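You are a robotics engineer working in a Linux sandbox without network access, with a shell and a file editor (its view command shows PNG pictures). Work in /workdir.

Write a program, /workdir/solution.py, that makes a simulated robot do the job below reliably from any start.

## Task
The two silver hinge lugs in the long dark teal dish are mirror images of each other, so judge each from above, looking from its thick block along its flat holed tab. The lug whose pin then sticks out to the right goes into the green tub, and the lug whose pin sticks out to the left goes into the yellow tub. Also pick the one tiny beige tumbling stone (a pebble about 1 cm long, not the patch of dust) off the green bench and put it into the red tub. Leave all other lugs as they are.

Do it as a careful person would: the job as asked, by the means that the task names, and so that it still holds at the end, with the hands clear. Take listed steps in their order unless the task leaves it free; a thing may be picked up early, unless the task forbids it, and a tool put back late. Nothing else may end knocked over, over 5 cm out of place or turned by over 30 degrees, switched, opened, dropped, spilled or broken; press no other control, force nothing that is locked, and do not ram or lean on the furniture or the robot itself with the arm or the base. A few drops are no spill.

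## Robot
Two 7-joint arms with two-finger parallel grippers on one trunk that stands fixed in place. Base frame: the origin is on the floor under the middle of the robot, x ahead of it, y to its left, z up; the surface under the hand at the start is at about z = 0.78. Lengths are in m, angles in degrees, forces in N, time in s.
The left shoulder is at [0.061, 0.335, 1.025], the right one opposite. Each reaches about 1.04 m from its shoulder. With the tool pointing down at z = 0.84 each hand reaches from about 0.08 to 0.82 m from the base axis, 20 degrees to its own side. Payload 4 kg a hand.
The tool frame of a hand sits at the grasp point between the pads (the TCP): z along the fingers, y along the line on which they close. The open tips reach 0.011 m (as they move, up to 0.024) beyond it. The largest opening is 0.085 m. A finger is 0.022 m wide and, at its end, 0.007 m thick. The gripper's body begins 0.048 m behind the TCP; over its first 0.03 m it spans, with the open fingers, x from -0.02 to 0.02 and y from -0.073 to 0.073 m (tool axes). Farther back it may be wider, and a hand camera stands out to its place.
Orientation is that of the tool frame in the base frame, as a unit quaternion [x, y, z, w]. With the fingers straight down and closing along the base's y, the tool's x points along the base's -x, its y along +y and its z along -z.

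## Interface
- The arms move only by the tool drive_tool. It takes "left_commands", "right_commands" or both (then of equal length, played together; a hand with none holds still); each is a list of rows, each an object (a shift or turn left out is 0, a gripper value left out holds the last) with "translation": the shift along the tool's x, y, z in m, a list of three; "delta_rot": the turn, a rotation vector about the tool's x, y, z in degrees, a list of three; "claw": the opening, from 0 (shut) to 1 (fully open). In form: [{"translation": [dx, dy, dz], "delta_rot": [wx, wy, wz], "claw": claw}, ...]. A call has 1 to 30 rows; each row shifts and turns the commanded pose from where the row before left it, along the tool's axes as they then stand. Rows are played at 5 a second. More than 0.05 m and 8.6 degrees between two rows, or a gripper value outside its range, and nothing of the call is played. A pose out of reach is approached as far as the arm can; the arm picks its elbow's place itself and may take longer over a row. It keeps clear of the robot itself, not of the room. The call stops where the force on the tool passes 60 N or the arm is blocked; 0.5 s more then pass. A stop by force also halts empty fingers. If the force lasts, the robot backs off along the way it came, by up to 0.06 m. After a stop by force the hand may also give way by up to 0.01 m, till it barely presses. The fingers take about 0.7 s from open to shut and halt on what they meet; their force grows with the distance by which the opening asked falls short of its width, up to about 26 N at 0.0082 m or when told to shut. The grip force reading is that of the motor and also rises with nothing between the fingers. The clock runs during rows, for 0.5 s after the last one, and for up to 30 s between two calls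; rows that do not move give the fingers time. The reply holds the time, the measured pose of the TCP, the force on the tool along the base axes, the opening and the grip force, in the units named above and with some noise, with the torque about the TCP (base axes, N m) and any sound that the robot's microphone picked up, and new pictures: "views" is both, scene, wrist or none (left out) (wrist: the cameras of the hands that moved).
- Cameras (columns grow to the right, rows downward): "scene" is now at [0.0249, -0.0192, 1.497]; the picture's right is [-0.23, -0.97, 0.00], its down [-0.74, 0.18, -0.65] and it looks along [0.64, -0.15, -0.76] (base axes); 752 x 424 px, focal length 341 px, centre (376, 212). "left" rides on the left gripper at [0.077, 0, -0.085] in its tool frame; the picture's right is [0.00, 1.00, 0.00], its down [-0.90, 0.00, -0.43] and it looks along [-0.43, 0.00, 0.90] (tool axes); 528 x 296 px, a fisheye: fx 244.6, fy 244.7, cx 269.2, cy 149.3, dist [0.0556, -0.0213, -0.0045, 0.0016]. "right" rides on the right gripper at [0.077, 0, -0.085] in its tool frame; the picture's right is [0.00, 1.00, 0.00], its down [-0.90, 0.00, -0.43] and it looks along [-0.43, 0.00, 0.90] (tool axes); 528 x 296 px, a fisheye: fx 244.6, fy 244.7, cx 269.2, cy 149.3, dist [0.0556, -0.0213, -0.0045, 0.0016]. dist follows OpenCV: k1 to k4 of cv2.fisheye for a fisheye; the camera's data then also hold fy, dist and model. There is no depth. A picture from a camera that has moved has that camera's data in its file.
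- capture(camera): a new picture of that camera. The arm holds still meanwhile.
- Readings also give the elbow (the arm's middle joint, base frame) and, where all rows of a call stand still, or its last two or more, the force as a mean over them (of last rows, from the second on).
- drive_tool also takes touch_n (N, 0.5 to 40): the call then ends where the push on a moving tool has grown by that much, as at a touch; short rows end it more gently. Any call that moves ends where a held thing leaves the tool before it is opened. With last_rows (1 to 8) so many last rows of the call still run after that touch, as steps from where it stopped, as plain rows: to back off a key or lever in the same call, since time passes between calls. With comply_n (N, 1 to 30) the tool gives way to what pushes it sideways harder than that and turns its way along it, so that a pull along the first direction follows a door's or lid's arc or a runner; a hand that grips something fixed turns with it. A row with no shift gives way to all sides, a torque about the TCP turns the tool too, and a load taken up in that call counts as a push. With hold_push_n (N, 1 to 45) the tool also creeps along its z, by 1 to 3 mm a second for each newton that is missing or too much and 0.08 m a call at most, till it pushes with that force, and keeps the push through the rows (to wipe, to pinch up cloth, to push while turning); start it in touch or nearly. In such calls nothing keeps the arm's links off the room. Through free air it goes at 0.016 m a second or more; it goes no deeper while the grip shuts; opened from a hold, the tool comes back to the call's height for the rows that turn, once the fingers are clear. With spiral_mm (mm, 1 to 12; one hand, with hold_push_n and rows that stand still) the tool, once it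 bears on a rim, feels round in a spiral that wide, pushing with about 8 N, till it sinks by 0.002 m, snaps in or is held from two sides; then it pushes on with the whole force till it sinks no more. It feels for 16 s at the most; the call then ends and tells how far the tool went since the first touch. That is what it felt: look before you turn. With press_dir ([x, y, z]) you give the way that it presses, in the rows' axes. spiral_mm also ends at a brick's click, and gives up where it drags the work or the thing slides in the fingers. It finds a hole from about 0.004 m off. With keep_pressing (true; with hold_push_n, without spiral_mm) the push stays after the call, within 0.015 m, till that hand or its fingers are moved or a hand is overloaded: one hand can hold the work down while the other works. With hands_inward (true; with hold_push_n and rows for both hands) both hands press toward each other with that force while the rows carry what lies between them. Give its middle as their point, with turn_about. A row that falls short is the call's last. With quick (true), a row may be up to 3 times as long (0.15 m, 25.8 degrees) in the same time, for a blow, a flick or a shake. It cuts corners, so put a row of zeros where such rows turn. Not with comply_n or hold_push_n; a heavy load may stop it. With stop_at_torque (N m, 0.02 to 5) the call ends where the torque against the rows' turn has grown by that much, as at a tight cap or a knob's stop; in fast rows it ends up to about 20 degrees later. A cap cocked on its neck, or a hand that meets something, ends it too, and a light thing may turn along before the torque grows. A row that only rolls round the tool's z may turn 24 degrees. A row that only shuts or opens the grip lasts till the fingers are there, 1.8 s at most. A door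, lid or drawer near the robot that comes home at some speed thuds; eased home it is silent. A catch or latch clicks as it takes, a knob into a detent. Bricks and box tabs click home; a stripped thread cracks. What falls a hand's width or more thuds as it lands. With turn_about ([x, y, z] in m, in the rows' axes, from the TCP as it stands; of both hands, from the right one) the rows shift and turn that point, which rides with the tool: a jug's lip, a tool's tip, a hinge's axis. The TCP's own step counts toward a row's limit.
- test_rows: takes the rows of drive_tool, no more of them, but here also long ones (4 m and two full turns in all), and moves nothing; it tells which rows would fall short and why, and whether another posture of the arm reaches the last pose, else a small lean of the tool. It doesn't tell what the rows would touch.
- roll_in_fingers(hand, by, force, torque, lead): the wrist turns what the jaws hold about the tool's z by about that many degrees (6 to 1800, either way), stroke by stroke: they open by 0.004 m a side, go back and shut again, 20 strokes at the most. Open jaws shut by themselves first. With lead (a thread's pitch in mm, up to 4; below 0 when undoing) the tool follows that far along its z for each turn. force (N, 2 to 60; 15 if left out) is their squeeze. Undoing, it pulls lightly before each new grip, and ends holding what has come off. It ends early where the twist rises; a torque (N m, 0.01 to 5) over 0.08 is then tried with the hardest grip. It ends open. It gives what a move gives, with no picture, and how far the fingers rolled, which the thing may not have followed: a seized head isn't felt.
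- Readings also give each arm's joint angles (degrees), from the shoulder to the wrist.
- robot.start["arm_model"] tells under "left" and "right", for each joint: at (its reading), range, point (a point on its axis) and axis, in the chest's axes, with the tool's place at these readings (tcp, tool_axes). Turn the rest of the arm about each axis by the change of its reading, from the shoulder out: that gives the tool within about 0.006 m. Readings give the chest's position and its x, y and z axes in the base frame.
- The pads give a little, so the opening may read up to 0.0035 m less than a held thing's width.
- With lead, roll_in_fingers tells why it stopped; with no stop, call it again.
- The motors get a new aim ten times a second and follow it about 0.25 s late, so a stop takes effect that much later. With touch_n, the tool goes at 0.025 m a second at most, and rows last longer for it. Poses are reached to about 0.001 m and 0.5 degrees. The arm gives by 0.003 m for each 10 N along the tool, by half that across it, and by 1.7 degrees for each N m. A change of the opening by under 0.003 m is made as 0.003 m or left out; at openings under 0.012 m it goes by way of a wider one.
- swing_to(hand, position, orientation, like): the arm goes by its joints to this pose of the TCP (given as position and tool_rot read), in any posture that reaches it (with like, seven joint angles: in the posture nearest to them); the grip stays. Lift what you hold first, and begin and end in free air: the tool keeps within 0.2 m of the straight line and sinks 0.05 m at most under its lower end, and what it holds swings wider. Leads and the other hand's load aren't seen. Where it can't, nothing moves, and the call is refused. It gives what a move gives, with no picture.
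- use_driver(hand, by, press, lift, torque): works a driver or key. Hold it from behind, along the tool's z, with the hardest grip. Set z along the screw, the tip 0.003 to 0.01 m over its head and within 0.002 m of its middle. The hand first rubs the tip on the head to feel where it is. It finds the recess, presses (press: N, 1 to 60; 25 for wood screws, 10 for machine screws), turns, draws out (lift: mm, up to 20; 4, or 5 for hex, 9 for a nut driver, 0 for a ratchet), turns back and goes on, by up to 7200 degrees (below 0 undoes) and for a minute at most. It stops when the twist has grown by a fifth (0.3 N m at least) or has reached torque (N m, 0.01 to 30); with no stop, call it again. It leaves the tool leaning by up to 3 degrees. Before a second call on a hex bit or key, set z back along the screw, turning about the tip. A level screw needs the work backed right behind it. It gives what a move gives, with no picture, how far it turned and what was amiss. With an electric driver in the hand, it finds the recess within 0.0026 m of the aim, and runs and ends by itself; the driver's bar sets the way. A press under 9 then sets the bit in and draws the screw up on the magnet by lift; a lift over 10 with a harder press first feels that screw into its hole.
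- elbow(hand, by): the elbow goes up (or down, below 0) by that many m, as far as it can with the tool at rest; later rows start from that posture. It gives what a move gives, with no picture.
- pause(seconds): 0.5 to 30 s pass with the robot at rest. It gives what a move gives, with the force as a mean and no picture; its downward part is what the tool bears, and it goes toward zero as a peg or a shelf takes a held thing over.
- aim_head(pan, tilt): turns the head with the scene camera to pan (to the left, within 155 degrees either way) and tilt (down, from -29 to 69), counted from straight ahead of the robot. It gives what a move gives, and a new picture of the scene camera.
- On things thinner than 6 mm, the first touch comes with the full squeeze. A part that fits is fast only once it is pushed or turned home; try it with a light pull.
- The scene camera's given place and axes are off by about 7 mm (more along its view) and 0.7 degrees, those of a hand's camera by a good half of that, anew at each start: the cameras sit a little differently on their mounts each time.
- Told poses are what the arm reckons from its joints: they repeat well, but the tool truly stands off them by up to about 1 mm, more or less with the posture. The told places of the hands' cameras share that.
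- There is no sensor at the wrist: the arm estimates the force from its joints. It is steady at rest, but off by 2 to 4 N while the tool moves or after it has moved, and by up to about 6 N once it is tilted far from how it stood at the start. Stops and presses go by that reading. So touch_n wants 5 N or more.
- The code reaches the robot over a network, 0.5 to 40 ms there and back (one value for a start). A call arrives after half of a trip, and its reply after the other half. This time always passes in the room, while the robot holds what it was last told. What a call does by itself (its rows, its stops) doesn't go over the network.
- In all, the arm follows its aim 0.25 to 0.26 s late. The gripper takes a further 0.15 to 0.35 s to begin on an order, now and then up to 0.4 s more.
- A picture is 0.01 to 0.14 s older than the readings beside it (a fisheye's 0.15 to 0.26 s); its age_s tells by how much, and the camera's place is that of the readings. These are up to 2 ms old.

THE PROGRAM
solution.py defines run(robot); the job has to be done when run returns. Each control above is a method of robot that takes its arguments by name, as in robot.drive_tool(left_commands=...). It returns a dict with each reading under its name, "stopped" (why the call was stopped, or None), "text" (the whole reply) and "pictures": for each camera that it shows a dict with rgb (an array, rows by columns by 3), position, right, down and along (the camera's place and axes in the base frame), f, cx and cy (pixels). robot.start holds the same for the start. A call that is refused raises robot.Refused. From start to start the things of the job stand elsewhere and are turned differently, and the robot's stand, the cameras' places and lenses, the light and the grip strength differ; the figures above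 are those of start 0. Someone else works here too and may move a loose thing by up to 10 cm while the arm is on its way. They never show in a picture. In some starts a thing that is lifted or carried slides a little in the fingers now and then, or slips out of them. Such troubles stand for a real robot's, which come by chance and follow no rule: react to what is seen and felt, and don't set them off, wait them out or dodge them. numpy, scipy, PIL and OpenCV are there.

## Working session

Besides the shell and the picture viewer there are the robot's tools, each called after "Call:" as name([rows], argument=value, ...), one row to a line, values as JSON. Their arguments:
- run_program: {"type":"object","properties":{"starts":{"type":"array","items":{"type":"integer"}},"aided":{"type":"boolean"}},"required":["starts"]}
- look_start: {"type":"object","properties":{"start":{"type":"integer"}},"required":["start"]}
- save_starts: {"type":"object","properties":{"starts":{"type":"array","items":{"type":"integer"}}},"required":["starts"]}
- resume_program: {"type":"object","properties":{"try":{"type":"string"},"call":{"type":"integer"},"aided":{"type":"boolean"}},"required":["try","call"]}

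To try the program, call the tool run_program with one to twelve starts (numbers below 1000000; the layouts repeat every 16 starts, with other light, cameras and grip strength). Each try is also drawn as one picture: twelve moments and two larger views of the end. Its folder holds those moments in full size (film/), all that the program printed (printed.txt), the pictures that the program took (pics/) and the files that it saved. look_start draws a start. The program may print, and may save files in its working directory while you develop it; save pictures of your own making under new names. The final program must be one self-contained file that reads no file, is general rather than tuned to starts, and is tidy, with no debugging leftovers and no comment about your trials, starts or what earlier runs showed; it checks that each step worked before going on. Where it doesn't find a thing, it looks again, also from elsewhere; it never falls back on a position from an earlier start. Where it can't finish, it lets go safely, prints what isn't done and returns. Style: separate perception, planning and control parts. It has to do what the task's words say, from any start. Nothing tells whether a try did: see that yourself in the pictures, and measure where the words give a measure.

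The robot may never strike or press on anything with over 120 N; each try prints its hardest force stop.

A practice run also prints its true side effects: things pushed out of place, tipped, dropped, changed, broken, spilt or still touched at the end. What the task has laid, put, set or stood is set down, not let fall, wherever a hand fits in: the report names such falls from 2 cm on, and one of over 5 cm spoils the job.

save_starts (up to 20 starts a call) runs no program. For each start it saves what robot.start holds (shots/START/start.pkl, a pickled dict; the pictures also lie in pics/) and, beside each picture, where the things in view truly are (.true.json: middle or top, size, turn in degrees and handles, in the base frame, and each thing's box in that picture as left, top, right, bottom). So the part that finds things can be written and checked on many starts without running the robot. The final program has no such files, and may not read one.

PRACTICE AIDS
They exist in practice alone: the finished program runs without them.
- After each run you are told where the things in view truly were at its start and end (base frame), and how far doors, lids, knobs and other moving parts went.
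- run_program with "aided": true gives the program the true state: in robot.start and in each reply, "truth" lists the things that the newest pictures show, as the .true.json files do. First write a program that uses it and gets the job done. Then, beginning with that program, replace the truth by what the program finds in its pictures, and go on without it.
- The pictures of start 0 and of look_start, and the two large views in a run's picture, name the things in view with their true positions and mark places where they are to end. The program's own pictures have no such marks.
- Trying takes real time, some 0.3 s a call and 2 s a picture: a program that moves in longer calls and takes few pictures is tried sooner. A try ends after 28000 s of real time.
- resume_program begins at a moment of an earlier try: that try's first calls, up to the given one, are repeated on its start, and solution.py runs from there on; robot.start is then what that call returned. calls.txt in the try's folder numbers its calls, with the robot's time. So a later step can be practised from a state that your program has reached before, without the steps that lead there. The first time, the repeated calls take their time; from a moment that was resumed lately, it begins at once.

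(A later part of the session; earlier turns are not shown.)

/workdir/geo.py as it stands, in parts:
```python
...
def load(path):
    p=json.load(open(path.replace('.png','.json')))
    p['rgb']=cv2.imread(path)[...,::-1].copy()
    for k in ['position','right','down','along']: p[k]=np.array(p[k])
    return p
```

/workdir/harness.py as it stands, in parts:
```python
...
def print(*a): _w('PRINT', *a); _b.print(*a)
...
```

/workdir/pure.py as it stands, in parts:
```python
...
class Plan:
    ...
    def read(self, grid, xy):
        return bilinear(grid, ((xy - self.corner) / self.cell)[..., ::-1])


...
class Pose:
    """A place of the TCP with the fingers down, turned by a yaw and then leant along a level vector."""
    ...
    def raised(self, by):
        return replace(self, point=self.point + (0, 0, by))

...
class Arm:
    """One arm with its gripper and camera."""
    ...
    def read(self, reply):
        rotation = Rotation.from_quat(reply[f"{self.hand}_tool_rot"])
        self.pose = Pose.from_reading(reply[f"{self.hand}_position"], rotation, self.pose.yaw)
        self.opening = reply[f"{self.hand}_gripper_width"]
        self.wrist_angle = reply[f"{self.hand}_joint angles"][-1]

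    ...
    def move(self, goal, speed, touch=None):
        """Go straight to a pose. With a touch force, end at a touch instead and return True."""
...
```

Call:
run_program(starts=[48,51,52,55,57,58,62,63], aided=true)

```text
start 48: the program ran to its end; ended at 180 s after 151 calls; force stops 0; side effects: tub scrap was pushed out of place; stone was dropped, not set down; tumbling stone was let fall 6 cm into its place; picture: runs/016_start48/film.png
truly, at the start (base frame, m): hinge lug middle [0.605, -0.32, 0.792], turned -90.0 degrees; good tub middle [0.77, -0.18, 0.807], turned -90.0 degrees; mirrored hinge lug middle [0.615, -0.38, 0.792], turned -90.0 degrees; mirror tub middle [0.766, -0.371, 0.807], turned -25.0 degrees; scrap tub middle [0.575, 0.12, 0.807], turned -90.0 degrees; dark teal weighing dish middle [0.61, -0.34, 0.802], turned -90.0 degrees; hinge lug middle [0.688, -0.039, 0.808], turned 158.0 degrees; hinge lug middle [0.694, -0.036, 0.802], turned 34.0 degrees; hinge lug middle [0.712, -0.037, 0.814], turned 107.0 degrees; hinge lug middle [0.69, -0.013, 0.808], turned 80.0 degrees; hinge lug middle [0.68, -0.024, 0.781], turned 114.0 degrees; hinge lug middle [0.732, -0.065, 0.796], turned 138.0 degrees; hinge lug middle [0.712, -0.005, 0.803], turned 97.0 degrees
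truly, at the end (base frame, m): hinge lug middle [0.765, -0.19, 0.792], turned -88.0 degrees; good tub middle [0.77, -0.18, 0.807], turned -90.0 degrees; mirrored hinge lug middle [0.788, -0.373, 0.792], turned -25.0 degrees; mirror tub middle [0.766, -0.371, 0.807], turned -25.0 degrees; tumbling stone middle [0.645, 0.122, 0.787], turned 177.0 degrees; scrap tub middle [0.629, 0.172, 0.807], turned -92.0 degrees; hinge lug middle [0.574, 0.418, 0.788], turned -108.0 degrees; hinge lug middle [0.603, 0.341, 0.799], turned -160.0 degrees; hinge lug middle [0.591, 0.371, 0.794], turned 119.0 degrees; hinge lug middle [0.58, 0.338, 0.788], turned 67.0 degrees; hinge lug middle [0.584, 0.347, 0.792], turned -84.0 degrees; hinge lug middle [0.599, 0.427, 0.79], turned 64.0 degrees; hinge lug middle [0.599, 0.398, 0.79], turned 70.0 degrees; hinge lug middle [0.617, 0.357, 0.807], turned 88.0 degrees; dark teal weighing dish middle [0.61, -0.34, 0.802], turned -90.0 degrees; hinge lug middle [0.588, 0.333, 0.794], turned 135.0 degrees
truly, parts that move: count key slides from 0 (shut) to 5 (open) mm: -0 at the start, -0 to -0 on the way, -0 at the end
the lug with its pin to the right: it slipped out of the fingers
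the lug with its pin to the left: it slipped out of the fingers
the stone: it slipped out of the fingers
Done: the lug with its pin to the right into the green tub
Done: the lug with its pin to the left into the yellow tub
Done: the stone into the red tub

start 51: the program ran to its end; ended at 192 s after 156 calls; force stops 0; side effects: none; picture: runs/016_start51/film.png
truly, at the start (base frame, m): hinge lug middle [0.605, -0.22, 0.792], turned -90.0 degrees; good tub middle [0.77, -0.08, 0.807], turned -90.0 degrees; mirrored hinge lug middle [0.615, -0.28, 0.792], turned -90.0 degrees; mirror tub middle [0.766, -0.304, 0.807], turned -127.0 degrees; scrap tub middle [0.575, 0.22, 0.807], turned -90.0 degrees; dark teal weighing dish middle [0.61, -0.24, 0.802], turned -90.0 degrees; hinge lug middle [0.675, 0.148, 0.798], turned -35.0 degrees; hinge lug middle [0.679, 0.13, 0.793], turned -19.0 degrees; hinge lug middle [0.69, 0.087, 0.808], turned 80.0 degrees; hinge lug middle [0.676, 0.16, 0.788], turned -56.0 degrees; hinge lug middle [0.689, 0.118, 0.8], turned 131.0 degrees; hinge lug middle [0.688, 0.061, 0.808], turned 158.0 degrees; hinge lug middle [0.686, 0.118, 0.79], turned -140.0 degrees; hinge lug middle [0.68, 0.076, 0.781], turned 114.0 degrees; hinge lug middle [0.689, 0.183, 0.794], turned -132.0 degrees; hinge lug middle [0.707, 0.132, 0.808], turned 140.0 degrees
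truly, at the end (base frame, m): hinge lug middle [0.782, -0.088, 0.792], turned -94.0 degrees; good tub middle [0.77, -0.08, 0.807], turned -90.0 degrees; mirrored hinge lug middle [0.767, -0.295, 0.792], turned 48.0 degrees; mirror tub middle [0.766, -0.304, 0.807], turned -127.0 degrees; tumbling stone middle [0.571, 0.217, 0.788], turned -7.0 degrees; scrap tub middle [0.575, 0.22, 0.807], turned -90.0 degrees; hinge lug middle [0.603, 0.441, 0.799], turned -160.0 degrees; hinge lug middle [0.58, 0.438, 0.788], turned 67.0 degrees; hinge lug middle [0.584, 0.447, 0.792], turned -84.0 degrees; hinge lug middle [0.588, 0.433, 0.794], turned 135.0 degrees; hinge lug middle [0.591, 0.471, 0.794], turned 119.0 degrees; hinge lug middle [0.617, 0.457, 0.807], turned 88.0 degrees; hinge lug middle [0.574, 0.518, 0.788], turned -108.0 degrees; hinge lug middle [0.606, 0.463, 0.788], turned 98.0 degrees; hinge lug middle [0.615, 0.428, 0.79], turned -74.0 degrees; hinge lug middle [0.599, 0.498, 0.79], turned 70.0 degrees
truly, parts that move: reset key slides from 0 (shut) to 5 (open) mm: -0 at the start, -0 to -0 on the way, -0 at the end
the lug with its pin to the right: it slipped out of the fingers
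the lug with its pin to the left: it slipped out of the fingers
the stone: it slipped out of the fingers
Done: the lug with its pin to the right into the green tub
Done: the lug with its pin to the left into the yellow tub
Done: the stone into the red tub

start 52: the program ran to its end; ended at 244 s after 199 calls; force stops 0; side effects: none; picture: runs/016_start52/film.png
truly, at the start (base frame, m): hinge lug middle [0.555, -0.27, 0.792], turned -90.0 degrees; good tub middle [0.72, -0.13, 0.807], turned -90.0 degrees; mirrored hinge lug middle [0.565, -0.33, 0.792], turned -90.0 degrees; mirror tub middle [0.701, -0.301, 0.807], turned -3.0 degrees; scrap tub middle [0.525, 0.17, 0.807], turned -90.0 degrees; dark teal weighing dish middle [0.56, -0.29, 0.802], turned -90.0 degrees; hinge lug middle [0.64, 0.037, 0.808], turned 80.0 degrees; hinge lug middle [0.629, 0.08, 0.793], turned -19.0 degrees; hinge lug middle [0.625, 0.098, 0.798], turned -35.0 degrees; hinge lug middle [0.638, 0.011, 0.808], turned 158.0 degrees; hinge lug middle [0.639, 0.068, 0.8], turned 131.0 degrees; hinge lug middle [0.63, 0.026, 0.781], turned 114.0 degrees; hinge lug middle [0.644, 0.014, 0.802], turned 34.0 degrees; hinge lug middle [0.626, 0.11, 0.788], turned -56.0 degrees; hinge lug middle [0.662, 0.045, 0.803], turned 97.0 degrees; hinge lug middle [0.636, 0.068, 0.79], turned -140.0 degrees
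truly, at the end (base frame, m): hinge lug middle [0.738, -0.106, 0.792], turned -5.0 degrees; good tub middle [0.719, -0.101, 0.807], turned -91.0 degrees; mirrored hinge lug middle [0.69, -0.295, 0.792], turned -167.0 degrees; mirror tub middle [0.701, -0.301, 0.807], turned -3.0 degrees; tumbling stone middle [0.483, 0.166, 0.787], turned -126.0 degrees; scrap tub middle [0.495, 0.168, 0.807], turned -92.0 degrees; hinge lug middle [0.553, 0.391, 0.799], turned -160.0 degrees; hinge lug middle [0.53, 0.388, 0.788], turned 67.0 degrees; hinge lug middle [0.541, 0.421, 0.794], turned 119.0 degrees; hinge lug middle [0.534, 0.397, 0.792], turned -84.0 degrees; hinge lug middle [0.524, 0.468, 0.788], turned -108.0 degrees; hinge lug middle [0.567, 0.407, 0.807], turned 88.0 degrees; hinge lug middle [0.538, 0.383, 0.794], turned 135.0 degrees; hinge lug middle [0.549, 0.448, 0.79], turned 70.0 degrees; hinge lug middle [0.556, 0.413, 0.788], turned 98.0 degrees; hinge lug middle [0.549, 0.477, 0.79], turned 64.0 degrees
the lug with its pin to the right: it slipped out of the fingers
the lug with its pin to the right: it lay too close to the green tub, which was drawn aside
the lug with its pin to the left: it slipped out of the fingers
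the stone: it slipped out of the fingers
the stone: it lay too close to the red tub, which was drawn aside
Done: the lug with its pin to the right into the green tub
Done: the lug with its pin to the left into the yellow tub
Done: the stone into the red tub

start 55: the program ran to its end; ended at 228 s after 185 calls; force stops 0; side effects: none; picture: runs/016_start55/film.png
truly, at the start (base frame, m): hinge lug middle [0.605, -0.22, 0.792], turned -90.0 degrees; good tub middle [0.77, -0.08, 0.807], turned -90.0 degrees; mirrored hinge lug middle [0.615, -0.28, 0.792], turned -90.0 degrees; mirror tub middle [0.749, -0.292, 0.807], turned 104.0 degrees; scrap tub middle [0.575, 0.22, 0.807], turned -90.0 degrees; dark teal weighing dish middle [0.61, -0.24, 0.802], turned -90.0 degrees; hinge lug middle [0.675, 0.148, 0.798], turned -35.0 degrees; hinge lug middle [0.679, 0.13, 0.793], turned -19.0 degrees; hinge lug middle [0.69, 0.087, 0.808], turned 80.0 degrees; hinge lug middle [0.676, 0.16, 0.788], turned -56.0 degrees; hinge lug middle [0.689, 0.118, 0.8], turned 131.0 degrees; pinless hinge lug middle [0.69, 0.148, 0.793], turned 93.0 degrees; hinge lug middle [0.686, 0.118, 0.79], turned -140.0 degrees; hinge lug middle [0.688, 0.061, 0.808], turned 158.0 degrees; hinge lug middle [0.689, 0.183, 0.794], turned -132.0 degrees; hinge lug middle [0.68, 0.076, 0.781], turned 114.0 degrees
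truly, at the end (base frame, m): good tub middle [0.77, -0.08, 0.807], turned -90.0 degrees; mirror tub middle [0.767, -0.345, 0.807], turned 104.0 degrees; tumbling stone middle [0.573, 0.217, 0.787], turned -169.0 degrees; scrap tub middle [0.575, 0.22, 0.807], turned -90.0 degrees; hinge lug middle [0.603, 0.441, 0.799], turned -160.0 degrees; hinge lug middle [0.58, 0.438, 0.788], turned 67.0 degrees; hinge lug middle [0.584, 0.447, 0.792], turned -84.0 degrees; hinge lug middle [0.588, 0.433, 0.794], turned 135.0 degrees; hinge lug middle [0.591, 0.471, 0.794], turned 119.0 degrees; hinge lug middle [0.617, 0.457, 0.807], turned 88.0 degrees; hinge lug middle [0.574, 0.518, 0.788], turned -108.0 degrees; hinge lug middle [0.606, 0.463, 0.788], turned 98.0 degrees; hinge lug middle [0.615, 0.428, 0.79], turned -74.0 degrees; hinge lug middle [0.599, 0.498, 0.79], turned 70.0 degrees; hinge lug middle [0.627, 0.448, 0.793], turned 38.0 degrees; hinge lug middle [0.599, 0.527, 0.79], turned 64.0 degrees
truly, parts that move: count key slides from 0 (shut) to 5 (open) mm: -0 at the start, -0 to -0 on the way, -0 at the end; reset key slides from 0 (shut) to 5 (open) mm: -0 at the start, -0 to -0 on the way, -0 at the end
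the lug with its pin to the right: it slipped out of the fingers
the lug with its pin to the left: it slipped out of the fingers
the lug with its pin to the left: a finger met something on the way down
the lug with its pin to the left: it lay too close to the dish, which was drawn aside
the stone: it slipped out of the fingers
Done: the lug with its pin to the right into the green tub
Done: the lug with its pin to the left into the yellow tub
Done: the stone into the red tub

start 57: the program ran to its end; ended at 265 s after 254 calls; force stops 0; side effects: lug tip was dropped, not set down; hinge lug was let fall 7 cm into its place; picture: runs/016_start57/film.png
truly, at the start (base frame, m): hinge lug middle [0.555, -0.22, 0.792], turned -90.0 degrees; good tub middle [0.72, -0.08, 0.807], turned -90.0 degrees; mirrored hinge lug middle [0.565, -0.28, 0.792], turned -90.0 degrees; mirror tub middle [0.72, -0.26, 0.807], turned -90.0 degrees; scrap tub middle [0.525, 0.22, 0.807], turned -90.0 degrees; dark teal weighing dish middle [0.56, -0.24, 0.802], turned -90.0 degrees; hinge lug middle [0.64, 0.087, 0.808], turned 80.0 degrees; hinge lug middle [0.625, 0.148, 0.798], turned -35.0 degrees; hinge lug middle [0.629, 0.13, 0.793], turned -19.0 degrees; hinge lug middle [0.639, 0.118, 0.8], turned 131.0 degrees; hinge lug middle [0.626, 0.16, 0.788], turned -56.0 degrees; hinge lug middle [0.638, 0.061, 0.808], turned 158.0 degrees; hinge lug middle [0.657, 0.132, 0.808], turned 140.0 degrees; hinge lug middle [0.636, 0.118, 0.79], turned -140.0 degrees; hinge lug middle [0.662, 0.095, 0.803], turned 97.0 degrees; hinge lug middle [0.63, 0.076, 0.781], turned 114.0 degrees
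truly, at the end (base frame, m): hinge lug middle [0.742, -0.104, 0.792], turned -36.0 degrees; good tub middle [0.72, -0.08, 0.807], turned -90.0 degrees; mirror tub middle [0.72, -0.26, 0.807], turned -90.0 degrees; tumbling stone middle [0.521, 0.22, 0.787], turned -124.0 degrees; scrap tub middle [0.525, 0.22, 0.807], turned -90.0 degrees; hinge lug middle [0.553, 0.441, 0.799], turned -160.0 degrees; hinge lug middle [0.53, 0.438, 0.788], turned 67.0 degrees; hinge lug middle [0.534, 0.447, 0.792], turned -84.0 degrees; hinge lug middle [0.538, 0.433, 0.794], turned 135.0 degrees; hinge lug middle [0.567, 0.457, 0.807], turned 88.0 degrees; hinge lug middle [0.541, 0.471, 0.794], turned 119.0 degrees; hinge lug middle [0.577, 0.448, 0.793], turned 38.0 degrees; hinge lug middle [0.556, 0.463, 0.788], turned 98.0 degrees; hinge lug middle [0.565, 0.428, 0.79], turned -74.0 degrees; hinge lug middle [0.524, 0.518, 0.788], turned -108.0 degrees; hinge lug middle [0.549, 0.498, 0.79], turned 70.0 degrees
truly, parts that move: count key slides from 0 (shut) to 5 (open) mm: -0 at the start, -0 to -0 on the way, -0 at the end; reset key slides from 0 (shut) to 5 (open) mm: -0 at the start, -0 to -0 on the way, -0 at the end
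the lug with its pin to the right: it slipped out of the fingers
the lug with its pin to the left: it slipped out of the fingers
the lug with its pin to the left: it lay too close to the dish, which was drawn aside
the lug with its pin to the left: it was not found
the lug with its pin to the left: it was not found
the stone: it slipped out of the fingers
Done: the lug with its pin to the right into the green tub
Done: the lug with its pin to the left into the yellow tub
Done: the stone into the red tub

start 58: the program ran to its end; ended at 272 s after 255 calls; force stops 0; side effects: lug mirror was dropped, not set down; mirrored hinge lug was let fall 7 cm into its place; picture: runs/016_start58/film.png
truly, at the start (base frame, m): hinge lug middle [0.605, -0.27, 0.792], turned -90.0 degrees; good tub middle [0.77, -0.13, 0.807], turned -90.0 degrees; mirrored hinge lug middle [0.615, -0.33, 0.792], turned -90.0 degrees; mirror tub middle [0.768, -0.367, 0.807], turned 113.0 degrees; scrap tub middle [0.575, 0.17, 0.807], turned -90.0 degrees; dark teal weighing dish middle [0.61, -0.29, 0.802], turned -90.0 degrees; hinge lug middle [0.675, 0.098, 0.798], turned -35.0 degrees; hinge lug middle [0.679, 0.08, 0.793], turned -19.0 degrees; hinge lug middle [0.69, 0.037, 0.808], turned 80.0 degrees; hinge lug middle [0.689, 0.068, 0.8], turned 131.0 degrees; hinge lug middle [0.676, 0.11, 0.788], turned -56.0 degrees; hinge lug middle [0.688, 0.011, 0.808], turned 158.0 degrees; hinge lug middle [0.707, 0.082, 0.808], turned 140.0 degrees; hinge lug middle [0.686, 0.068, 0.79], turned -140.0 degrees; hinge lug middle [0.689, 0.133, 0.794], turned -132.0 degrees; hinge lug middle [0.68, 0.026, 0.781], turned 114.0 degrees
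truly, at the end (base frame, m): good tub middle [0.825, -0.158, 0.807], turned -91.0 degrees; mirrored hinge lug middle [0.801, -0.403, 0.798], turned 180.0 degrees; mirror tub middle [0.768, -0.367, 0.807], turned 113.0 degrees; tumbling stone middle [0.572, 0.168, 0.787], turned 4.0 degrees; scrap tub middle [0.575, 0.17, 0.807], turned -90.0 degrees; hinge lug middle [0.603, 0.391, 0.799], turned -160.0 degrees; hinge lug middle [0.58, 0.388, 0.788], turned 67.0 degrees; hinge lug middle [0.584, 0.397, 0.792], turned -84.0 degrees; hinge lug middle [0.574, 0.468, 0.788], turned -108.0 degrees; hinge lug middle [0.591, 0.421, 0.794], turned 119.0 degrees; hinge lug middle [0.588, 0.383, 0.794], turned 135.0 degrees; hinge lug middle [0.617, 0.407, 0.807], turned 88.0 degrees; hinge lug middle [0.599, 0.448, 0.79], turned 70.0 degrees; hinge lug middle [0.606, 0.413, 0.788], turned 98.0 degrees; hinge lug middle [0.599, 0.477, 0.79], turned 64.0 degrees; hinge lug middle [0.615, 0.378, 0.79], turned -74.0 degrees
truly, parts that move: count key slides from 0 (shut) to 5 (open) mm: -0 at the start, -0 to -0 on the way, -0 at the end; reset key slides from 0 (shut) to 5 (open) mm: -0 at the start, -0 to -0 on the way, -0 at the end
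the lug with its pin to the right: it slipped out of the fingers
the lug with its pin to the left: it slipped out of the fingers
the lug with its pin to the left: it was not found
the lug with its pin to the left: it was not found
the lug with its pin to the left: it was not found
the lug with its pin to the left: it was not found
the lug with its pin to the left: it was not found
the lug with its pin to the left: it was not found
the lug with its pin to the left: it was not found
the stone: it slipped out of the fingers
Done: the lug with its pin to the right into the green tub
NOT DONE: the lug with its pin to the left into the yellow tub
Done: the stone into the red tub

start 62: the program ran to its end; ended at 209 s after 171 calls; force stops 0; side effects: tub scrap was pushed out of place; lug mirror was dropped, not set down; mirrored hinge lug was let fall 5 cm into its place; picture: runs/016_start62/film.png
truly, at the start (base frame, m): hinge lug middle [0.605, -0.27, 0.792], turned -90.0 degrees; good tub middle [0.77, -0.13, 0.807], turned -90.0 degrees; mirrored hinge lug middle [0.615, -0.33, 0.792], turned -90.0 degrees; mirror tub middle [0.77, -0.31, 0.807], turned -90.0 degrees; scrap tub middle [0.575, 0.17, 0.807], turned -90.0 degrees; dark teal weighing dish middle [0.61, -0.29, 0.802], turned -90.0 degrees; hinge lug middle [0.675, 0.098, 0.798], turned -35.0 degrees; hinge lug middle [0.676, 0.11, 0.788], turned -56.0 degrees; hinge lug middle [0.679, 0.08, 0.793], turned -19.0 degrees; hinge lug middle [0.689, 0.133, 0.794], turned -132.0 degrees; hinge lug middle [0.689, 0.068, 0.8], turned 131.0 degrees; hinge lug middle [0.69, 0.037, 0.808], turned 80.0 degrees; hinge lug middle [0.603, 0.391, 0.799], turned -160.0 degrees;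 hinge lug middle [0.58, 0.388, 0.788], turned 67.0 degrees; hinge lug middle [0.701, 0.11, 0.796], turned 23.0 degrees; hinge lug middle [0.686, 0.068, 0.79], turned -140.0 degrees
truly, at the end (base frame, m): hinge lug middle [0.765, -0.138, 0.792], turned -96.0 degrees; good tub middle [0.77, -0.13, 0.807], turned -90.0 degrees; mirrored hinge lug middle [0.796, -0.261, 0.798], turned -39.0 degrees; mirror tub middle [0.77, -0.31, 0.807], turned -90.0 degrees; tumbling stone middle [0.583, 0.089, 0.787], turned -176.0 degrees; scrap tub middle [0.587, 0.09, 0.807], turned -91.0 degrees; hinge lug middle [0.603, 0.391, 0.799], turned -160.0 degrees; hinge lug middle [0.58, 0.388, 0.788], turned 67.0 degrees; hinge lug middle [0.584, 0.397, 0.792], turned -84.0 degrees; hinge lug middle [0.574, 0.468, 0.788], turned -108.0 degrees; hinge lug middle [0.591, 0.421, 0.794], turned 119.0 degrees; hinge lug middle [0.588, 0.383, 0.794], turned 135.0 degrees; hinge lug middle [0.617, 0.407, 0.807], turned 88.0 degrees; hinge lug middle [0.599, 0.448, 0.79], turned 70.0 degrees; hinge lug middle [0.606, 0.413, 0.788], turned 98.0 degrees; hinge lug middle [0.599, 0.477, 0.79], turned 64.0 degrees
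the lug with its pin to the right: it slipped out of the fingers
the lug with its pin to the left: it slipped out of the fingers
the stone: it slipped out of the fingers
the stone: the fingers shut to 0 mm, which is no good grip
the stone: it lay too close to the red tub, which was drawn aside
Done: the lug with its pin to the right into the green tub
Done: the lug with its pin to the left into the yellow tub
Done: the stone into the red tub

start 63: the program ran to its end; ended at 201 s after 156 calls; force stops 0; side effects: none; picture: runs/016_start63/film.png
truly, at the start (base frame, m): hinge lug middle [0.605, -0.27, 0.792], turned -90.0 degrees; good tub middle [0.77, -0.13, 0.807], turned -90.0 degrees; mirrored hinge lug middle [0.615, -0.33, 0.792], turned -90.0 degrees; mirror tub middle [0.782, -0.413, 0.807], turned 140.0 degrees; scrap tub middle [0.575, 0.17, 0.807], turned -90.0 degrees; dark teal weighing dish middle [0.61, -0.29, 0.802], turned -90.0 degrees
truly, at the end (base frame, m): good tub middle [0.77, -0.13, 0.807], turned -90.0 degrees; mirrored hinge lug middle [0.796, -0.404, 0.794], turned -131.0 degrees; mirror tub middle [0.782, -0.413, 0.807], turned 140.0 degrees; tumbling stone middle [0.571, 0.17, 0.787], turned -169.0 degrees; scrap tub middle [0.575, 0.17, 0.807], turned -90.0 degrees; hinge lug middle [0.603, 0.391, 0.799], turned -160.0 degrees; hinge lug middle [0.58, 0.388, 0.788], turned 67.0 degrees; hinge lug middle [0.584, 0.397, 0.792], turned -84.0 degrees; hinge lug middle [0.574, 0.468, 0.788], turned -108.0 degrees; hinge lug middle [0.591, 0.421, 0.794], turned 119.0 degrees; hinge lug middle [0.588, 0.383, 0.794], turned 135.0 degrees; hinge lug middle [0.617, 0.407, 0.807], turned 88.0 degrees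; hinge lug middle [0.599, 0.448, 0.79], turned 70.0 degrees; hinge lug middle [0.606, 0.413, 0.788], turned 98.0 degrees; hinge lug middle [0.599, 0.477, 0.79], turned 64.0 degrees; hinge lug middle [0.615, 0.378, 0.79], turned -74.0 degrees
truly, parts that move: count key slides from 0 (shut) to 5 (open) mm: -0 at the start, -0 to -0 on the way, -0 at the end; reset key slides from 0 (shut) to 5 (open) mm: -0 at the start, -0 to -0 on the way, -0 at the end
the lug with its pin to the right: it slipped out of the fingers
the lug with its pin to the left: it slipped out of the fingers
the stone: it slipped out of the fingers
Done: the lug with its pin to the right into the green tub
Done: the lug with its pin to the left into the yellow tub
Done: the stone into the red tub
```

```bash
cd /workdir && python ev.py 016 2>&1 | grep -v "^      " | cut -c1-330; cat > /tmp/t.py <<'E'
import sys,pickle,numpy as np
for d in sys.argv[1:]:
    L=pickle.load(open('runs/'+d+'/log.pkl','rb'));last={}
    for i,v in enumerate(L):
        for t in v['truth'] or []:
            if t['name'] in('scrap tub','tumbling stone') and (t['name'] not in last or np.linalg.norm(np.subtract(t['centre'],last[t['name']]))>0.002):
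                last[t['name']]=t['centre'];print(d,i,t['name'],t['centre'],t['yaw'])
E
python /tmp/t.py 016_start48 016_start62
```

```text
016_start48 v25 cal 0.53 0.42 felt -0.2 -0.3 2.3 0.0 0.0 2.1 -0.3 clear 12 13 13 6 6 16 4 3 4 tests 0 in {'g': 0, 'y': 0, 'r': 180} verr g5/0 d3/0 y6/2 r4/1 stone0 [0.031 0.152] MOVED scrap tub [0.575, 0.12, 0.807]->[0.629, 0.172, 0.807]
016_start51 v23 cal 0.27 0.29 felt 1.1 1.0 3.1 1.1 1.1 5.7 -0.2 -0.1 1.3 clear 12 13 13 4 12 13 tests 0 in {'g': 0, 'y': 0, 'r': 58} verr g3/1 d2/1 y4/1 r6/0 stone0 [-0.011  0.17 ]
016_start52 v30 cal 0.51 0.82 0.54 felt -0.2 -0.3 2.3 -0.2 0.1 3.4 -0.1 -0.1 1.2 clear 12 4 4 12 6 23 14 tests 0 in {'g': 0, 'y': 0, 'r': 117} verr g5/0 d3/0 y5/1 r5/1 stone0 [0.103 0.055] MOVED good tub [0.72, -0.13, 0.807]->[0.719, -0.101, 0.807] MOVED scrap tub [0.525, 0.17, 0.807]->[0.495, 0.168, 0.807]
016_start55 v27 cal 0.39 0.48 felt -0.7 -0.4 -0.3 -0.8 44.2 -0.3 2.7 -0.3 -0.4 0.9 clear 12 10 12 3 6 26 31 tests 1 in {'g': 143, 'y': 0, 'r': 61} verr g3/1 d3/0 y4/1 r4/1 stone0 [0.095 0.134] MOVED dark teal weighing dish [0.61, -0.24, 0.802]->[0.6, -0.24, 0.802] MOVED mirror tub [0.749, -0.292, 0.807]->[0.767, -0.345, 0.807]
016_start57 v55 cal 0.73 0.27 felt 0.1 0.0 0.3 3.3 0.5 0.4 1.2 clear 12 8 13 6 8 14 10 8 10 6 14 12 tests 0 in {'g': 0, 'y': 0, 'r': 61} verr g4/0 d5/0 y7/1 r5/0 stone0 [0.136 0.252] MOVED dark teal weighing dish [0.56, -0.24, 0.802]->[0.553, -0.24, 0.802]
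016_start58 v59 cal 0.33 0.34 felt -0.2 0.1 1.2 -0.1 0.0 -0.1 2.1 clear 13 12 13 13 10 tests 0 in {'g': 143, 'y': 90, 'r': 0} verr g5/1 d3/0 y6/1 r5/0 stone0 [0.103 0.212] MOVED good tub [0.77, -0.13, 0.807]->[0.825, -0.158, 0.807]
016_start62 v28 cal 0.31 0.41 felt -0.2 -0.5 4.0 -0.1 -0.3 -0.2 0.1 -0.2 clear 12 14 13 28 4 13 tests 0 in {'g': 0, 'y': 90, 'r': 61} verr g4/0 d3/0 y5/0 r5/1 stone0 [0.112 0.123] MOVED scrap tub [0.575, 0.17, 0.807]->[0.587, 0.09, 0.807]
016_start63 v23 cal 0.56 0.23 felt -0.2 -2.2 4.8 -0.2 -0.1 -1.9 -0.3 -0.3 0.4 clear 12 6 13 9 15 31 tests 0 in {'g': 0, 'y': 90, 'r': 117} verr g5/0 d3/0 y4/0 r6/0 stone0 [0.121 0.143]
016_start48 0 scrap tub [0.575, 0.12, 0.807] -90.0
016_start48 19 tumbling stone [0.606, 0.272, 0.783] 156.0
016_start48 20 scrap tub [0.629, 0.172, 0.807] -92.0
016_start48 21 tumbling stone [0.645, 0.122, 0.787] 177.0
016_start62 0 tumbling stone [0.687, 0.293, 0.783] 120.0
016_start62 0 scrap tub [0.575, 0.17, 0.807] -90.0
016_start62 20 tumbling stone [0.639, 0.246, 0.783] -173.0
016_start62 22 tumbling stone [0.641, 0.24, 0.783] -155.0
016_start62 23 scrap tub [0.547, 0.169, 0.807] -91.0
016_start62 25 tumbling stone [0.553, 0.17, 0.865] -176.0
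016_start62 25 scrap tub [0.587, 0.09, 0.807] -91.0
016_start62 26 tumbling stone [0.585, 0.091, 0.864] -176.0
016_start62 27 tumbling stone [0.583, 0.089, 0.787] -176.0
```

```bash
cd /workdir && grep -n "" runs/016_start48/out.txt | tail -62 | cut -c1-190
```

```text
100:  drive r 11 None t 117.6 [0.7716, -0.3703, 0.8846] w 0.0101 F [0.3, 1.6, 0.8] j7 57.0  
101:VIEW 15 [ 0.76  -0.371] yaw -115 lean 9 dis (0.607 -0.330) 95 f0.70 d23 | yel (0.766 -0.368) 155 f0.91 d4
102:   plan_set_downs 76 best [ 0.7769 -0.3675  0.811 ] yaw -115 [ 9. -0.]
103:  drive r 3 None t 119.3 [0.7767, -0.3677, 0.885] w 0.0101 F [0.3, 0.9, 0.2] j7 57.6  
104:  drive r 13 9 t 122.4 [0.7765, -0.3681, 0.8232] w 0.0101 F [0.4, 2.9, 0.8] j7 56.1  
105:  drive r 20 5 t 126.0 [0.777, -0.3675, 0.8133] w 0.0101 F [0.5, 2.4, 0.0] j7 55.1 stopped in row 15 (right hand): the force on the tool changed by as much as 
106:  drive r 3 None t 127.1 [0.7768, -0.3679, 0.8176] w 0.0101 F [2.5, 2.0, -1.0] j7 55.2  
107:  drive r 14 5 t 129.1 [0.7776, -0.3676, 0.8131] w 0.0101 F [-0.2, 1.3, 0.3] j7 55.2 stopped in row 7 (right hand): the force on the tool changed by as much as  
108:   felt 0.0021
109:  drive r 3 None t 130.2 [0.7776, -0.3676, 0.8131] w 0.0101 F [-0.3, 1.3, -0.1] j7 55.2  
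110:  drive r 1 None t 131.4 [0.7776, -0.3676, 0.8132] w 0.0207 F [0.3, 0.7, -0.4] j7 54.9  
111:  drive r 6 None t 133.1 [0.7774, -0.3678, 0.8853] w 0.0207 F [0.2, 2.5, 0.5] j7 57.2  
112:  drive r 3 None t 134.3 [0.7493, -0.3899, 0.8847] w 0.0207 F [0.9, 2.5, -0.3] j7 60.9  
113:VIEW 16 [ 0.766 -0.368] yaw -115 lean 3 dis (0.608 -0.342) 88 f0.75 d18 | yel (0.766 -0.370) 155 f0.89 d4
114:   found lug (0.7776 -0.3747 0.784) yaw -23 28x21 s0.94 left
115:  drive r 12 None t 137.6 [0.4204, -0.4194, 1.0501] w 0.0207 F [0.9, 2.6, 0.4] j7 79.3  
116:  drive l 11 None t 140.4 [0.6016, 0.1195, 0.9901] w 0.0851 F [-0.3, -0.2, -0.3] j7 139.3  
117:  drive l 1 None t 141.9 [0.6016, 0.1197, 0.9904] w 0.0217 F [-0.3, -0.1, -0.2] j7 139.3  
118:VIEW 17 [0.577 0.12 ] yaw 0 lean 0 red (0.574 0.121) 90 f0.83 d4
119:  drive l 3 None t 143.4 [0.5996, 0.1211, 0.9898] w 0.0217 F [-0.1, 0.2, 0.5] j7 139.1  
120:VIEW 18 [0.574 0.121] yaw 0 lean 0 red (0.574 0.121) 90 f0.84 d4
121:   found stone (0.6063 0.2707 0.780) yaw 160 10x7 s1.00 None
122:  drive l 7 None t 145.8 [0.6311, 0.2692, 0.8844] w 0.0217 F [-0.2, -1.4, 0.2] j7 149.6  
123:  drive l 3 None t 146.9 [0.6314, 0.2712, 0.8855] w 0.0217 F [-0.2, 0.0, 0.1] j7 150.2  
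124:VIEW 19 [0.606 0.271] yaw -0 lean 0 red (0.574 0.123) 89 f0.91 d10
125:   found stone (0.6049 0.2722 0.780) yaw 161 10x7 s1.00 None
126:   plan_grasps 303 best [0.6049 0.2722 0.8041] yaw -4 [0. 0.] open 0.022 cost 0.40 clear 0.016
127:  drive l 3 None t 148.6 [0.604, 0.272, 0.8847] w 0.0217 F [0.0, -1.6, 1.3] j7 150.1  
128:  drive l 15 9 t 152.1 [0.6051, 0.2716, 0.8089] w 0.0217 F [-0.5, -0.1, 1.3] j7 147.6  
129:  drive l 12 5 t 154.7 [0.6047, 0.2723, 0.8038] w 0.0217 F [-0.4, -0.8, 2.6] j7 147.4 stopped in row 10 (left hand): the force on the tool changed by as much as  
130:   felt -0.0003
131:  drive l 3 None t 155.8 [0.6048, 0.2721, 0.8047] w 0.0217 F [0.3, -0.6, 0.8] j7 147.5  
132:  drive l 1 None t 157.1 [0.6048, 0.2721, 0.8047] w 0.0072 F [-0.3, -0.6, 1.3] j7 147.5  
133:  drive l 7 None t 159.1 [0.6046, 0.2718, 0.8857] w 0.0072 F [-0.6, -0.6, 0.3] j7 151.0  
134:   plan_set_downs 111 best [0.5741 0.1207 0.8082] yaw 11 [ 0. -0.]
135:  drive l 8 None t 161.4 [0.5747, 0.1207, 0.8849] w 0.026 F [0.4, 0.2, 1.3] j7 122.6  
136:FORCED DROP 5
137:  drive l 1 None t 162.8 [0.5745, 0.1217, 0.8846] w 0.0 F [-0.3, -1.7, 0.5] j7 122.8  
138:PRINT the stone: it slipped out of the fingers
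139:  drive l 5 None t 164.3 [0.5996, 0.121, 0.9907] w 0.0 F [-0.6, -1.3, -1.0] j7 139.6  
140:  drive l 1 None t 165.9 [0.5994, 0.1209, 0.9895] w 0.022 F [0.7, -0.3, -0.7] j7 139.5  
141:VIEW 20 [0.574 0.122] yaw 0 lean 0 red (0.625 0.173) 87 f0.82 d6
142:   found stone (0.6442 0.1230 0.784) yaw 170 10x7 s1.00 None
143:  drive l 6 None t 168.0 [0.67, 0.1239, 0.8859] w 0.022 F [0.3, 0.5, 0.1] j7 143.6  
144:VIEW 21 [0.644 0.123] yaw 0 lean 0 red (0.630 0.172) 89 f0.88 d4
145:   found stone (0.6443 0.1232 0.784) yaw 170 10x7 s1.00 None
146:   plan_grasps 18 best [0.6405 0.1305 0.8101] yaw 95 [8. 1.] open 0.016 cost 10.75 clear 0.004
147:  drive l 7 None t 171.3 [0.6647, 0.1373, 0.8851] w 0.022 F [0.6, -0.6, -0.3] j7 111.7  
148:VIEW 22 [0.644 0.123] yaw 34 lean 0 red (0.627 0.170) 88 f0.87 d5
149:   found stone (0.6443 0.1233 0.784) yaw 173 9x7 s1.00 None
150:   plan_grasps 6 best [0.6401 0.1303 0.8101] yaw 98 [8. 1.] open 0.016 cost 11.85 clear 0.003
151:  drive l 5 None t 174.1 [0.6597, 0.1424, 0.8846] w 0.022 F [-0.8, -1.2, 0.3] j7 93.9  
152:VIEW 23 [0.644 0.123] yaw 53 lean 0 red (0.627 0.169) 88 f0.88 d5
153:   found stone (0.6440 0.1234 0.784) yaw 168 10x7 s1.00 None
154:   plan_grasps 8 best [0.6404 0.1308 0.8101] yaw 93 [8. 0.] open 0.016 cost 11.07 clear 0.004
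155:  drive l 4 None t 176.6 [0.6425, 0.1899, 0.8848] w 0.022 F [0.6, -0.3, -0.1] j7 96.1  
156:VIEW 24 [0.627 0.169] yaw 53 lean 0 red (0.628 0.172) 89 f0.88 d4
157:   found stone (0.6435 0.1237 0.784) yaw 172 10x7 s1.00 None
158:  drive l 12 None t 179.7 [0.4203, 0.4197, 1.0506] w 0.022 F [0.5, -1.3, -0.2] j7 161.5  
159:PRINT Done: the lug with its pin to the right into the green tub
160:PRINT Done: the lug with its pin to the left into the yellow tub
161:PRINT Done: the stone into the red tub
```

```bash
cd /workdir && ls runs/016_start48 runs/016_start48/film | head -40; head -5 runs/016_start48/calls.txt; python ev.py 00 01 2>/dev/null | grep MOVED | sed -E 's/ v[0-9]+ cal.*stone0//' | cut -c1-220
```

```text
runs/016_start48:
calls.txt
film
film.png
log.pkl
out.txt
pics
printed.txt
solution.py

runs/016_start48/film:
00_0s.png
01_13s.png
02_30s.png
03_40s.png
04_59s.png
05_70s.png
06_88s.png
07_102s.png
08_122s.png
09_138s.png
10_163s.png
11_180s.png
1 2.1 s test_rows
2 6.4 s drive_tool
3 6.5 s test_rows
4 9.0 s drive_tool
5 10.5 s drive_tool
```

View /workdir/runs/016_start48/film.png

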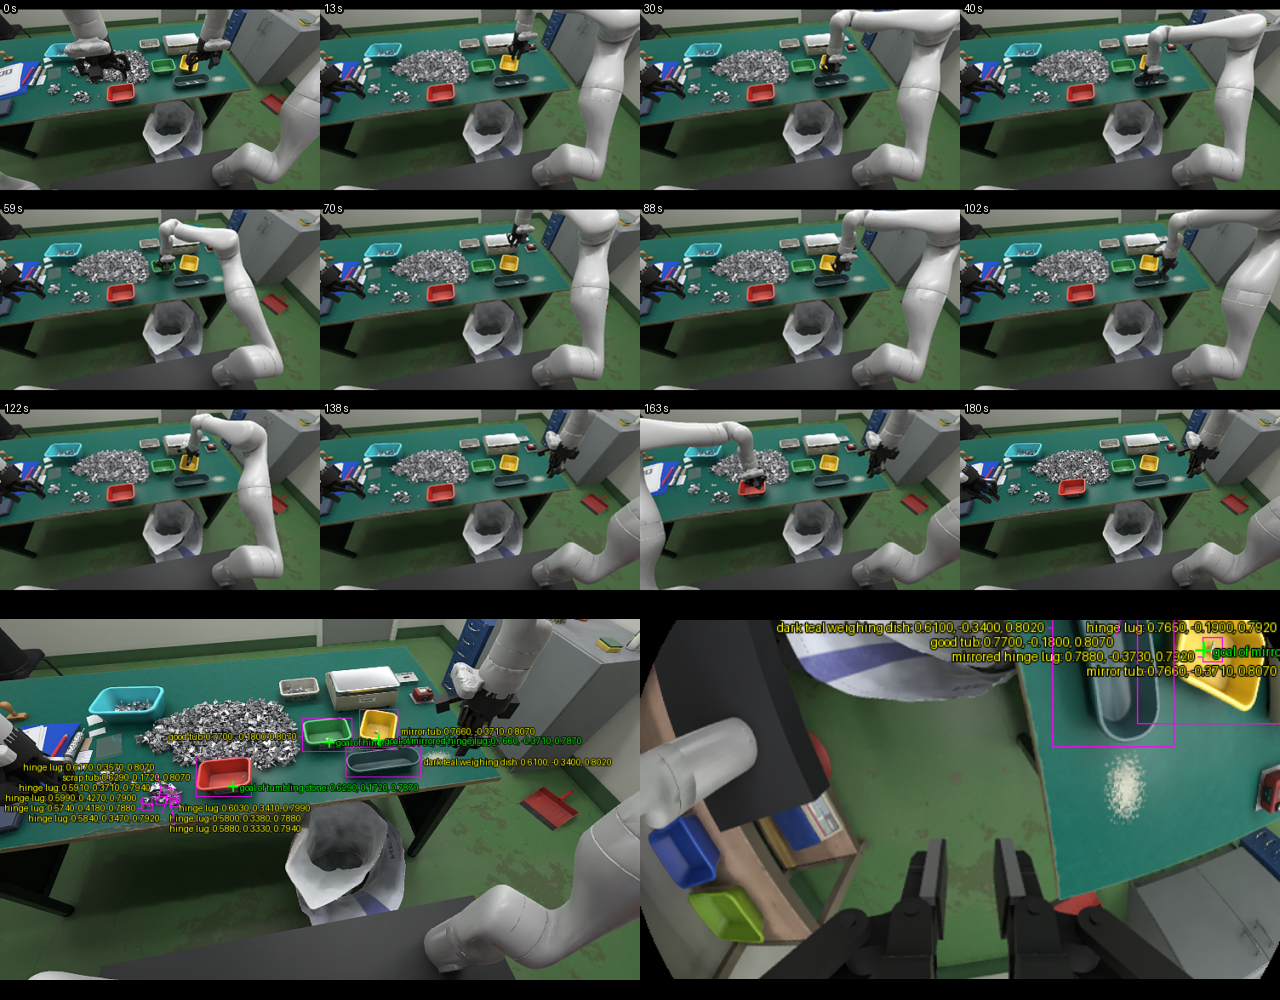

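```bash
cd /workdir && cat > /tmp/t.py <<'E'
import sys,pickle,glob,numpy as np
for d in sorted(glob.glob('runs/*')):
    try: L=pickle.load(open(d+'/log.pkl','rb'))
    except Exception as e: continue
    last={}
    for i,v in enumerate(L):
        for t in v.get('truth') or []:
            n=t['name']
            if 'tub' in n or 'dish' in n:
                if n in last and np.linalg.norm(np.subtract(t['centre'],last[n]))>0.02: print(d[5:],i,n,last[n],t['centre'],round(float(np.linalg.norm(np.subtract(t['centre'],last[n]))),3))
                last[n]=t['centre']
E
python /tmp/t.py; ls runs | tr '\n' ' '
```

```text
004_start0 3 mirror tub [0.766, -0.371, 0.807] [0.793, -0.429, 0.808] 0.064
004_start0 4 mirror tub [0.793, -0.429, 0.808] [0.802, -0.451, 0.807] 0.024
010_start39 4 good tub [0.77, -0.08, 0.807] [0.819, -0.109, 0.807] 0.057
015_start36 19 mirror tub [0.702, -0.301, 0.807] [0.727, -0.302, 0.807] 0.025
015_start39 3 mirror tub [0.749, -0.292, 0.807] [0.749, -0.354, 0.808] 0.062
015_start39 4 mirror tub [0.749, -0.354, 0.808] [0.749, -0.384, 0.807] 0.03
015_start39 6 dark teal weighing dish [0.61, -0.24, 0.802] [0.577, -0.239, 0.802] 0.033
016_start48 20 scrap tub [0.575, 0.12, 0.807] [0.629, 0.172, 0.807] 0.075
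016_start52 6 good tub [0.72, -0.13, 0.807] [0.719, -0.101, 0.807] 0.029
016_start52 26 scrap tub [0.525, 0.17, 0.807] [0.495, 0.168, 0.807] 0.03
016_start55 3 mirror tub [0.749, -0.292, 0.807] [0.767, -0.345, 0.807] 0.056
016_start58 4 good tub [0.77, -0.13, 0.807] [0.825, -0.158, 0.807] 0.062
016_start62 23 scrap tub [0.575, 0.17, 0.807] [0.547, 0.169, 0.807] 0.028
016_start62 25 scrap tub [0.547, 0.169, 0.807] [0.587, 0.09, 0.807] 0.089
002_start0 003_start0 004_start0 005_start1 005_start11 005_start2 005_start3 005_start4 005_start6 006_start5 007_start5 008_start0 009_start17 009_start18 009_start19 009_start20 009_start21 009_start22 009_start24 009_start25 009_start27 009_start29 009_start30 009_start31 010_start32 010_start35 010_start36 010_start39 010_start41 010_start42 010_start44 010_start46 015_start32 015_start35 015_start36 015_start39 015_start41 015_start42 015_start46 015_start47 016_start48 016_start51 016_start52 016_start55 016_start57 016_start58 016_start62 016_start63 
```

```bash
cd /workdir && grep -nE " (15[0-9]|16[0-6])\.[0-9] s" runs/016_start48/calls.txt; grep -n "" runs/016_start62/out.txt | tail -52 | cut -c1-170
```

```text
123:123 152.1 s drive_tool
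124:124 154.7 s drive_tool
125:125 155.8 s drive_tool
126:126 157.1 s drive_tool
127:127 159.1 s drive_tool
128:128 159.3 s test_rows
129:129 161.4 s drive_tool
130:130 162.8 s drive_tool
131:131 162.8 s test_rows
132:132 164.3 s drive_tool
133:133 165.9 s drive_tool
134:134 165.9 s capture
135:135 166.3 s test_rows
135:  drive l 3 None t 151.8 [0.6506, 0.2483, 0.8851] w 0.0221 F [0.7, -1.0, -0.8] j7 130.2  
136:  drive l 5 None t 153.4 [0.6644, 0.2506, 0.9898] w 0.0221 F [0.3, -0.4, -0.6] j7 141.7  
137:VIEW 21 [0.641 0.244] yaw 15 lean 0 red (0.578 0.172) 90 f0.90 d3
138:   found stone (0.6424 0.2397 0.780) yaw 117 7x5 s0.94 None
139:  drive l 6 None t 155.9 [0.6678, 0.3302, 0.885] w 0.0221 F [0.9, -0.7, -0.5] j7 158.6  
140:VIEW 22 [0.642 0.24 ] yaw 0 lean 0 red (0.577 0.169) 89 f0.92 d11
141:   found stone (0.6411 0.2396 0.780) yaw -140 9x6 s1.00 None
142:   plan_grasps 0
143:   plan_shifts [('red tub', array([0.546, 0.172]), array([0.578, 0.172, 0.832]), array([0.51 , 0.172, 0.832])), ('red tub', array([0.578, 0.14 ]), array([0.578, 0.172
144:  drive l 1 None t 158.2 [0.6678, 0.33, 0.885] w 0.0 F [1.2, -0.6, -0.5] j7 158.6  
145:  drive l 7 None t 160.1 [0.5781, 0.1713, 0.8851] w 0.0 F [1.9, 0.0, -0.4] j7 137.0  
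146:  drive l 11 9 t 162.9 [0.5782, 0.1721, 0.832] w 0.0 F [0.7, -1.5, 2.0] j7 134.8  
147:  drive l 14 9 t 166.2 [0.5107, 0.1721, 0.8325] w 0.0 F [2.7, -1.4, 1.0] j7 127.9  
148:  drive l 5 None t 167.7 [0.5112, 0.1719, 0.8842] w 0.0 F [0.4, -1.1, -0.2] j7 131.2  
149:PRINT the stone: it lay too close to the red tub, which was drawn aside
150:  drive l 7 None t 169.8 [0.6655, 0.2391, 0.9906] w 0.0 F [0.4, 1.0, -1.4] j7 155.2  
151:  drive l 1 None t 171.1 [0.6654, 0.2394, 0.9902] w 0.0221 F [0.5, 0.7, -1.3] j7 155.2  
152:VIEW 23 [0.641 0.24 ] yaw -0 lean 0 red (0.551 0.170) 89 f0.80 d7
153:   found stone (0.6411 0.2390 0.780) yaw -144 8x4 s0.70 None
154:  drive l 5 None t 173.3 [0.6662, 0.2392, 0.8849] w 0.0221 F [1.8, -0.3, 2.0] j7 151.4  
155:VIEW 24 [0.641 0.239] yaw -0 lean 0 red (0.550 0.170) 89 f0.63 d18
156:   found stone (0.6404 0.2392 0.780) yaw -145 8x5 s0.97 None
157:   plan_grasps 169 best [0.6404 0.2392 0.8041] yaw 20 [0. 0.] open 0.022 cost 0.32 clear 0.013
158:  drive l 5 None t 175.3 [0.6404, 0.2396, 0.8851] w 0.0221 F [1.3, 0.5, 0.7] j7 129.7  
159:  drive l 16 9 t 179.0 [0.6411, 0.2396, 0.8093] w 0.0221 F [1.6, -1.0, 1.4] j7 127.5  
160:  drive l 13 5 t 182.1 [0.6403, 0.2387, 0.8042] w 0.0221 F [0.3, -0.9, 1.6] j7 127.7 stopped in row 12 (left hand): the force on the tool changed by as much as  
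161:   felt 0.0001
162:  drive l 3 None t 183.2 [0.6403, 0.2388, 0.8053] w 0.0221 F [0.7, -1.0, 0.2] j7 127.7  
163:  drive l 1 None t 184.8 [0.6403, 0.2388, 0.8053] w 0.0064 F [0.7, -1.1, 0.2] j7 127.7  
164:  drive l 6 None t 186.5 [0.6402, 0.2384, 0.8849] w 0.0064 F [0.8, -0.3, -0.9] j7 130.4  
165:   plan_set_downs 111 best [0.5508 0.1696 0.8082] yaw 5 [ 0. -0.]
166:  drive l 8 None t 188.9 [0.5511, 0.1697, 0.8851] w 0.0064 F [0.4, -0.3, -0.7] j7 130.3  
167:VIEW 25 [0.551 0.17 ] yaw 5 lean 0 red (0.584 0.091) 88 f0.90 d8
168:   plan_set_downs 107 best [0.5836 0.0906 0.8082] yaw 5 [ 0. -0.]
169:  drive l 7 None t 191.2 [0.5832, 0.0907, 0.8851] w 0.0064 F [0.0, -0.2, -0.4] j7 127.7  
170:VIEW 26 [0.584 0.091] yaw 5 lean 0 red (0.582 0.089) 88 f0.91 d5
171:   plan_set_downs 104 best [0.5817 0.0894 0.8082] yaw 5 [ 0. -0.]
172:  drive l 3 None t 192.6 [0.5815, 0.0894, 0.8853] w 0.0064 F [0.8, -0.5, -0.3] j7 127.4  
173:  drive l 14 9 t 195.9 [0.5813, 0.0894, 0.8202] w 0.0064 F [1.8, -0.3, 1.3] j7 125.2  
174:  drive l 19 5 t 199.9 [0.5814, 0.0896, 0.808] w 0.0064 F [1.4, -0.1, 0.9] j7 124.7 stopped in row 17 (left hand): the force on the tool changed by as much as  
175:   felt -0.0002
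176:  drive l 3 None t 201.0 [0.5814, 0.0895, 0.808] w 0.0064 F [1.5, 0.1, 0.9] j7 124.7  
177:  drive l 1 None t 202.2 [0.5815, 0.0895, 0.808] w 0.0179 F [1.5, -0.2, 0.9] j7 125.0  
178:  drive l 6 None t 203.9 [0.5813, 0.0892, 0.8855] w 0.0179 F [0.6, -0.6, -0.2] j7 127.9  
179:  drive l 3 None t 205.1 [0.6062, 0.0921, 0.8842] w 0.0179 F [0.3, -1.0, 0.5] j7 130.7  
180:  drive l 1 None t 206.1 [0.6062, 0.0921, 0.8843] w 0.0221 F [0.5, -1.1, 0.5] j7 130.7  
181:VIEW 27 [0.582 0.089] yaw 4 lean 0 red (0.584 0.090) 89 f0.89 d4
182:   found stone (0.5831 0.0889 0.784) yaw -169 9x6 s1.00 None
183:  drive l 13 None t 209.4 [0.4196, 0.4193, 1.051] w 0.0221 F [-0.5, -0.4, -0.1] j7 170.8  
184:PRINT Done: the lug with its pin to the right into the green tub
185:PRINT Done: the lug with its pin to the left into the yellow tub
186:PRINT Done: the stone into the red tub
```

```bash
cd /workdir && cp pure.py solution.py && cat >> solution.py <<'E'

def run(robot):
    arm = Arm.__new__(Arm); arm.robot, arm.hand, arm.holding, arm.pose = robot, 'left', True, Pose(np.zeros(3), 0.0)
    arm.read(robot.start)
    def show():
        r = robot.capture(camera='left')
        print(r['time_s'], r['left_position'], r['left_wrist_force'], [(t['name'], t['centre']) for t in r['truth'] if t['name'] in ('scrap tub', 'tumbling stone')])
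    show()
    arm.move(Pose(np.array([0.5741, 0.1207, 0.885]), 11.0), 0.1)
    show(); show()
    robot.pause(seconds=2); show()
    arm.move(arm.pose.raised(0.1), 0.1); show()
E
```

```text
(no output)
```

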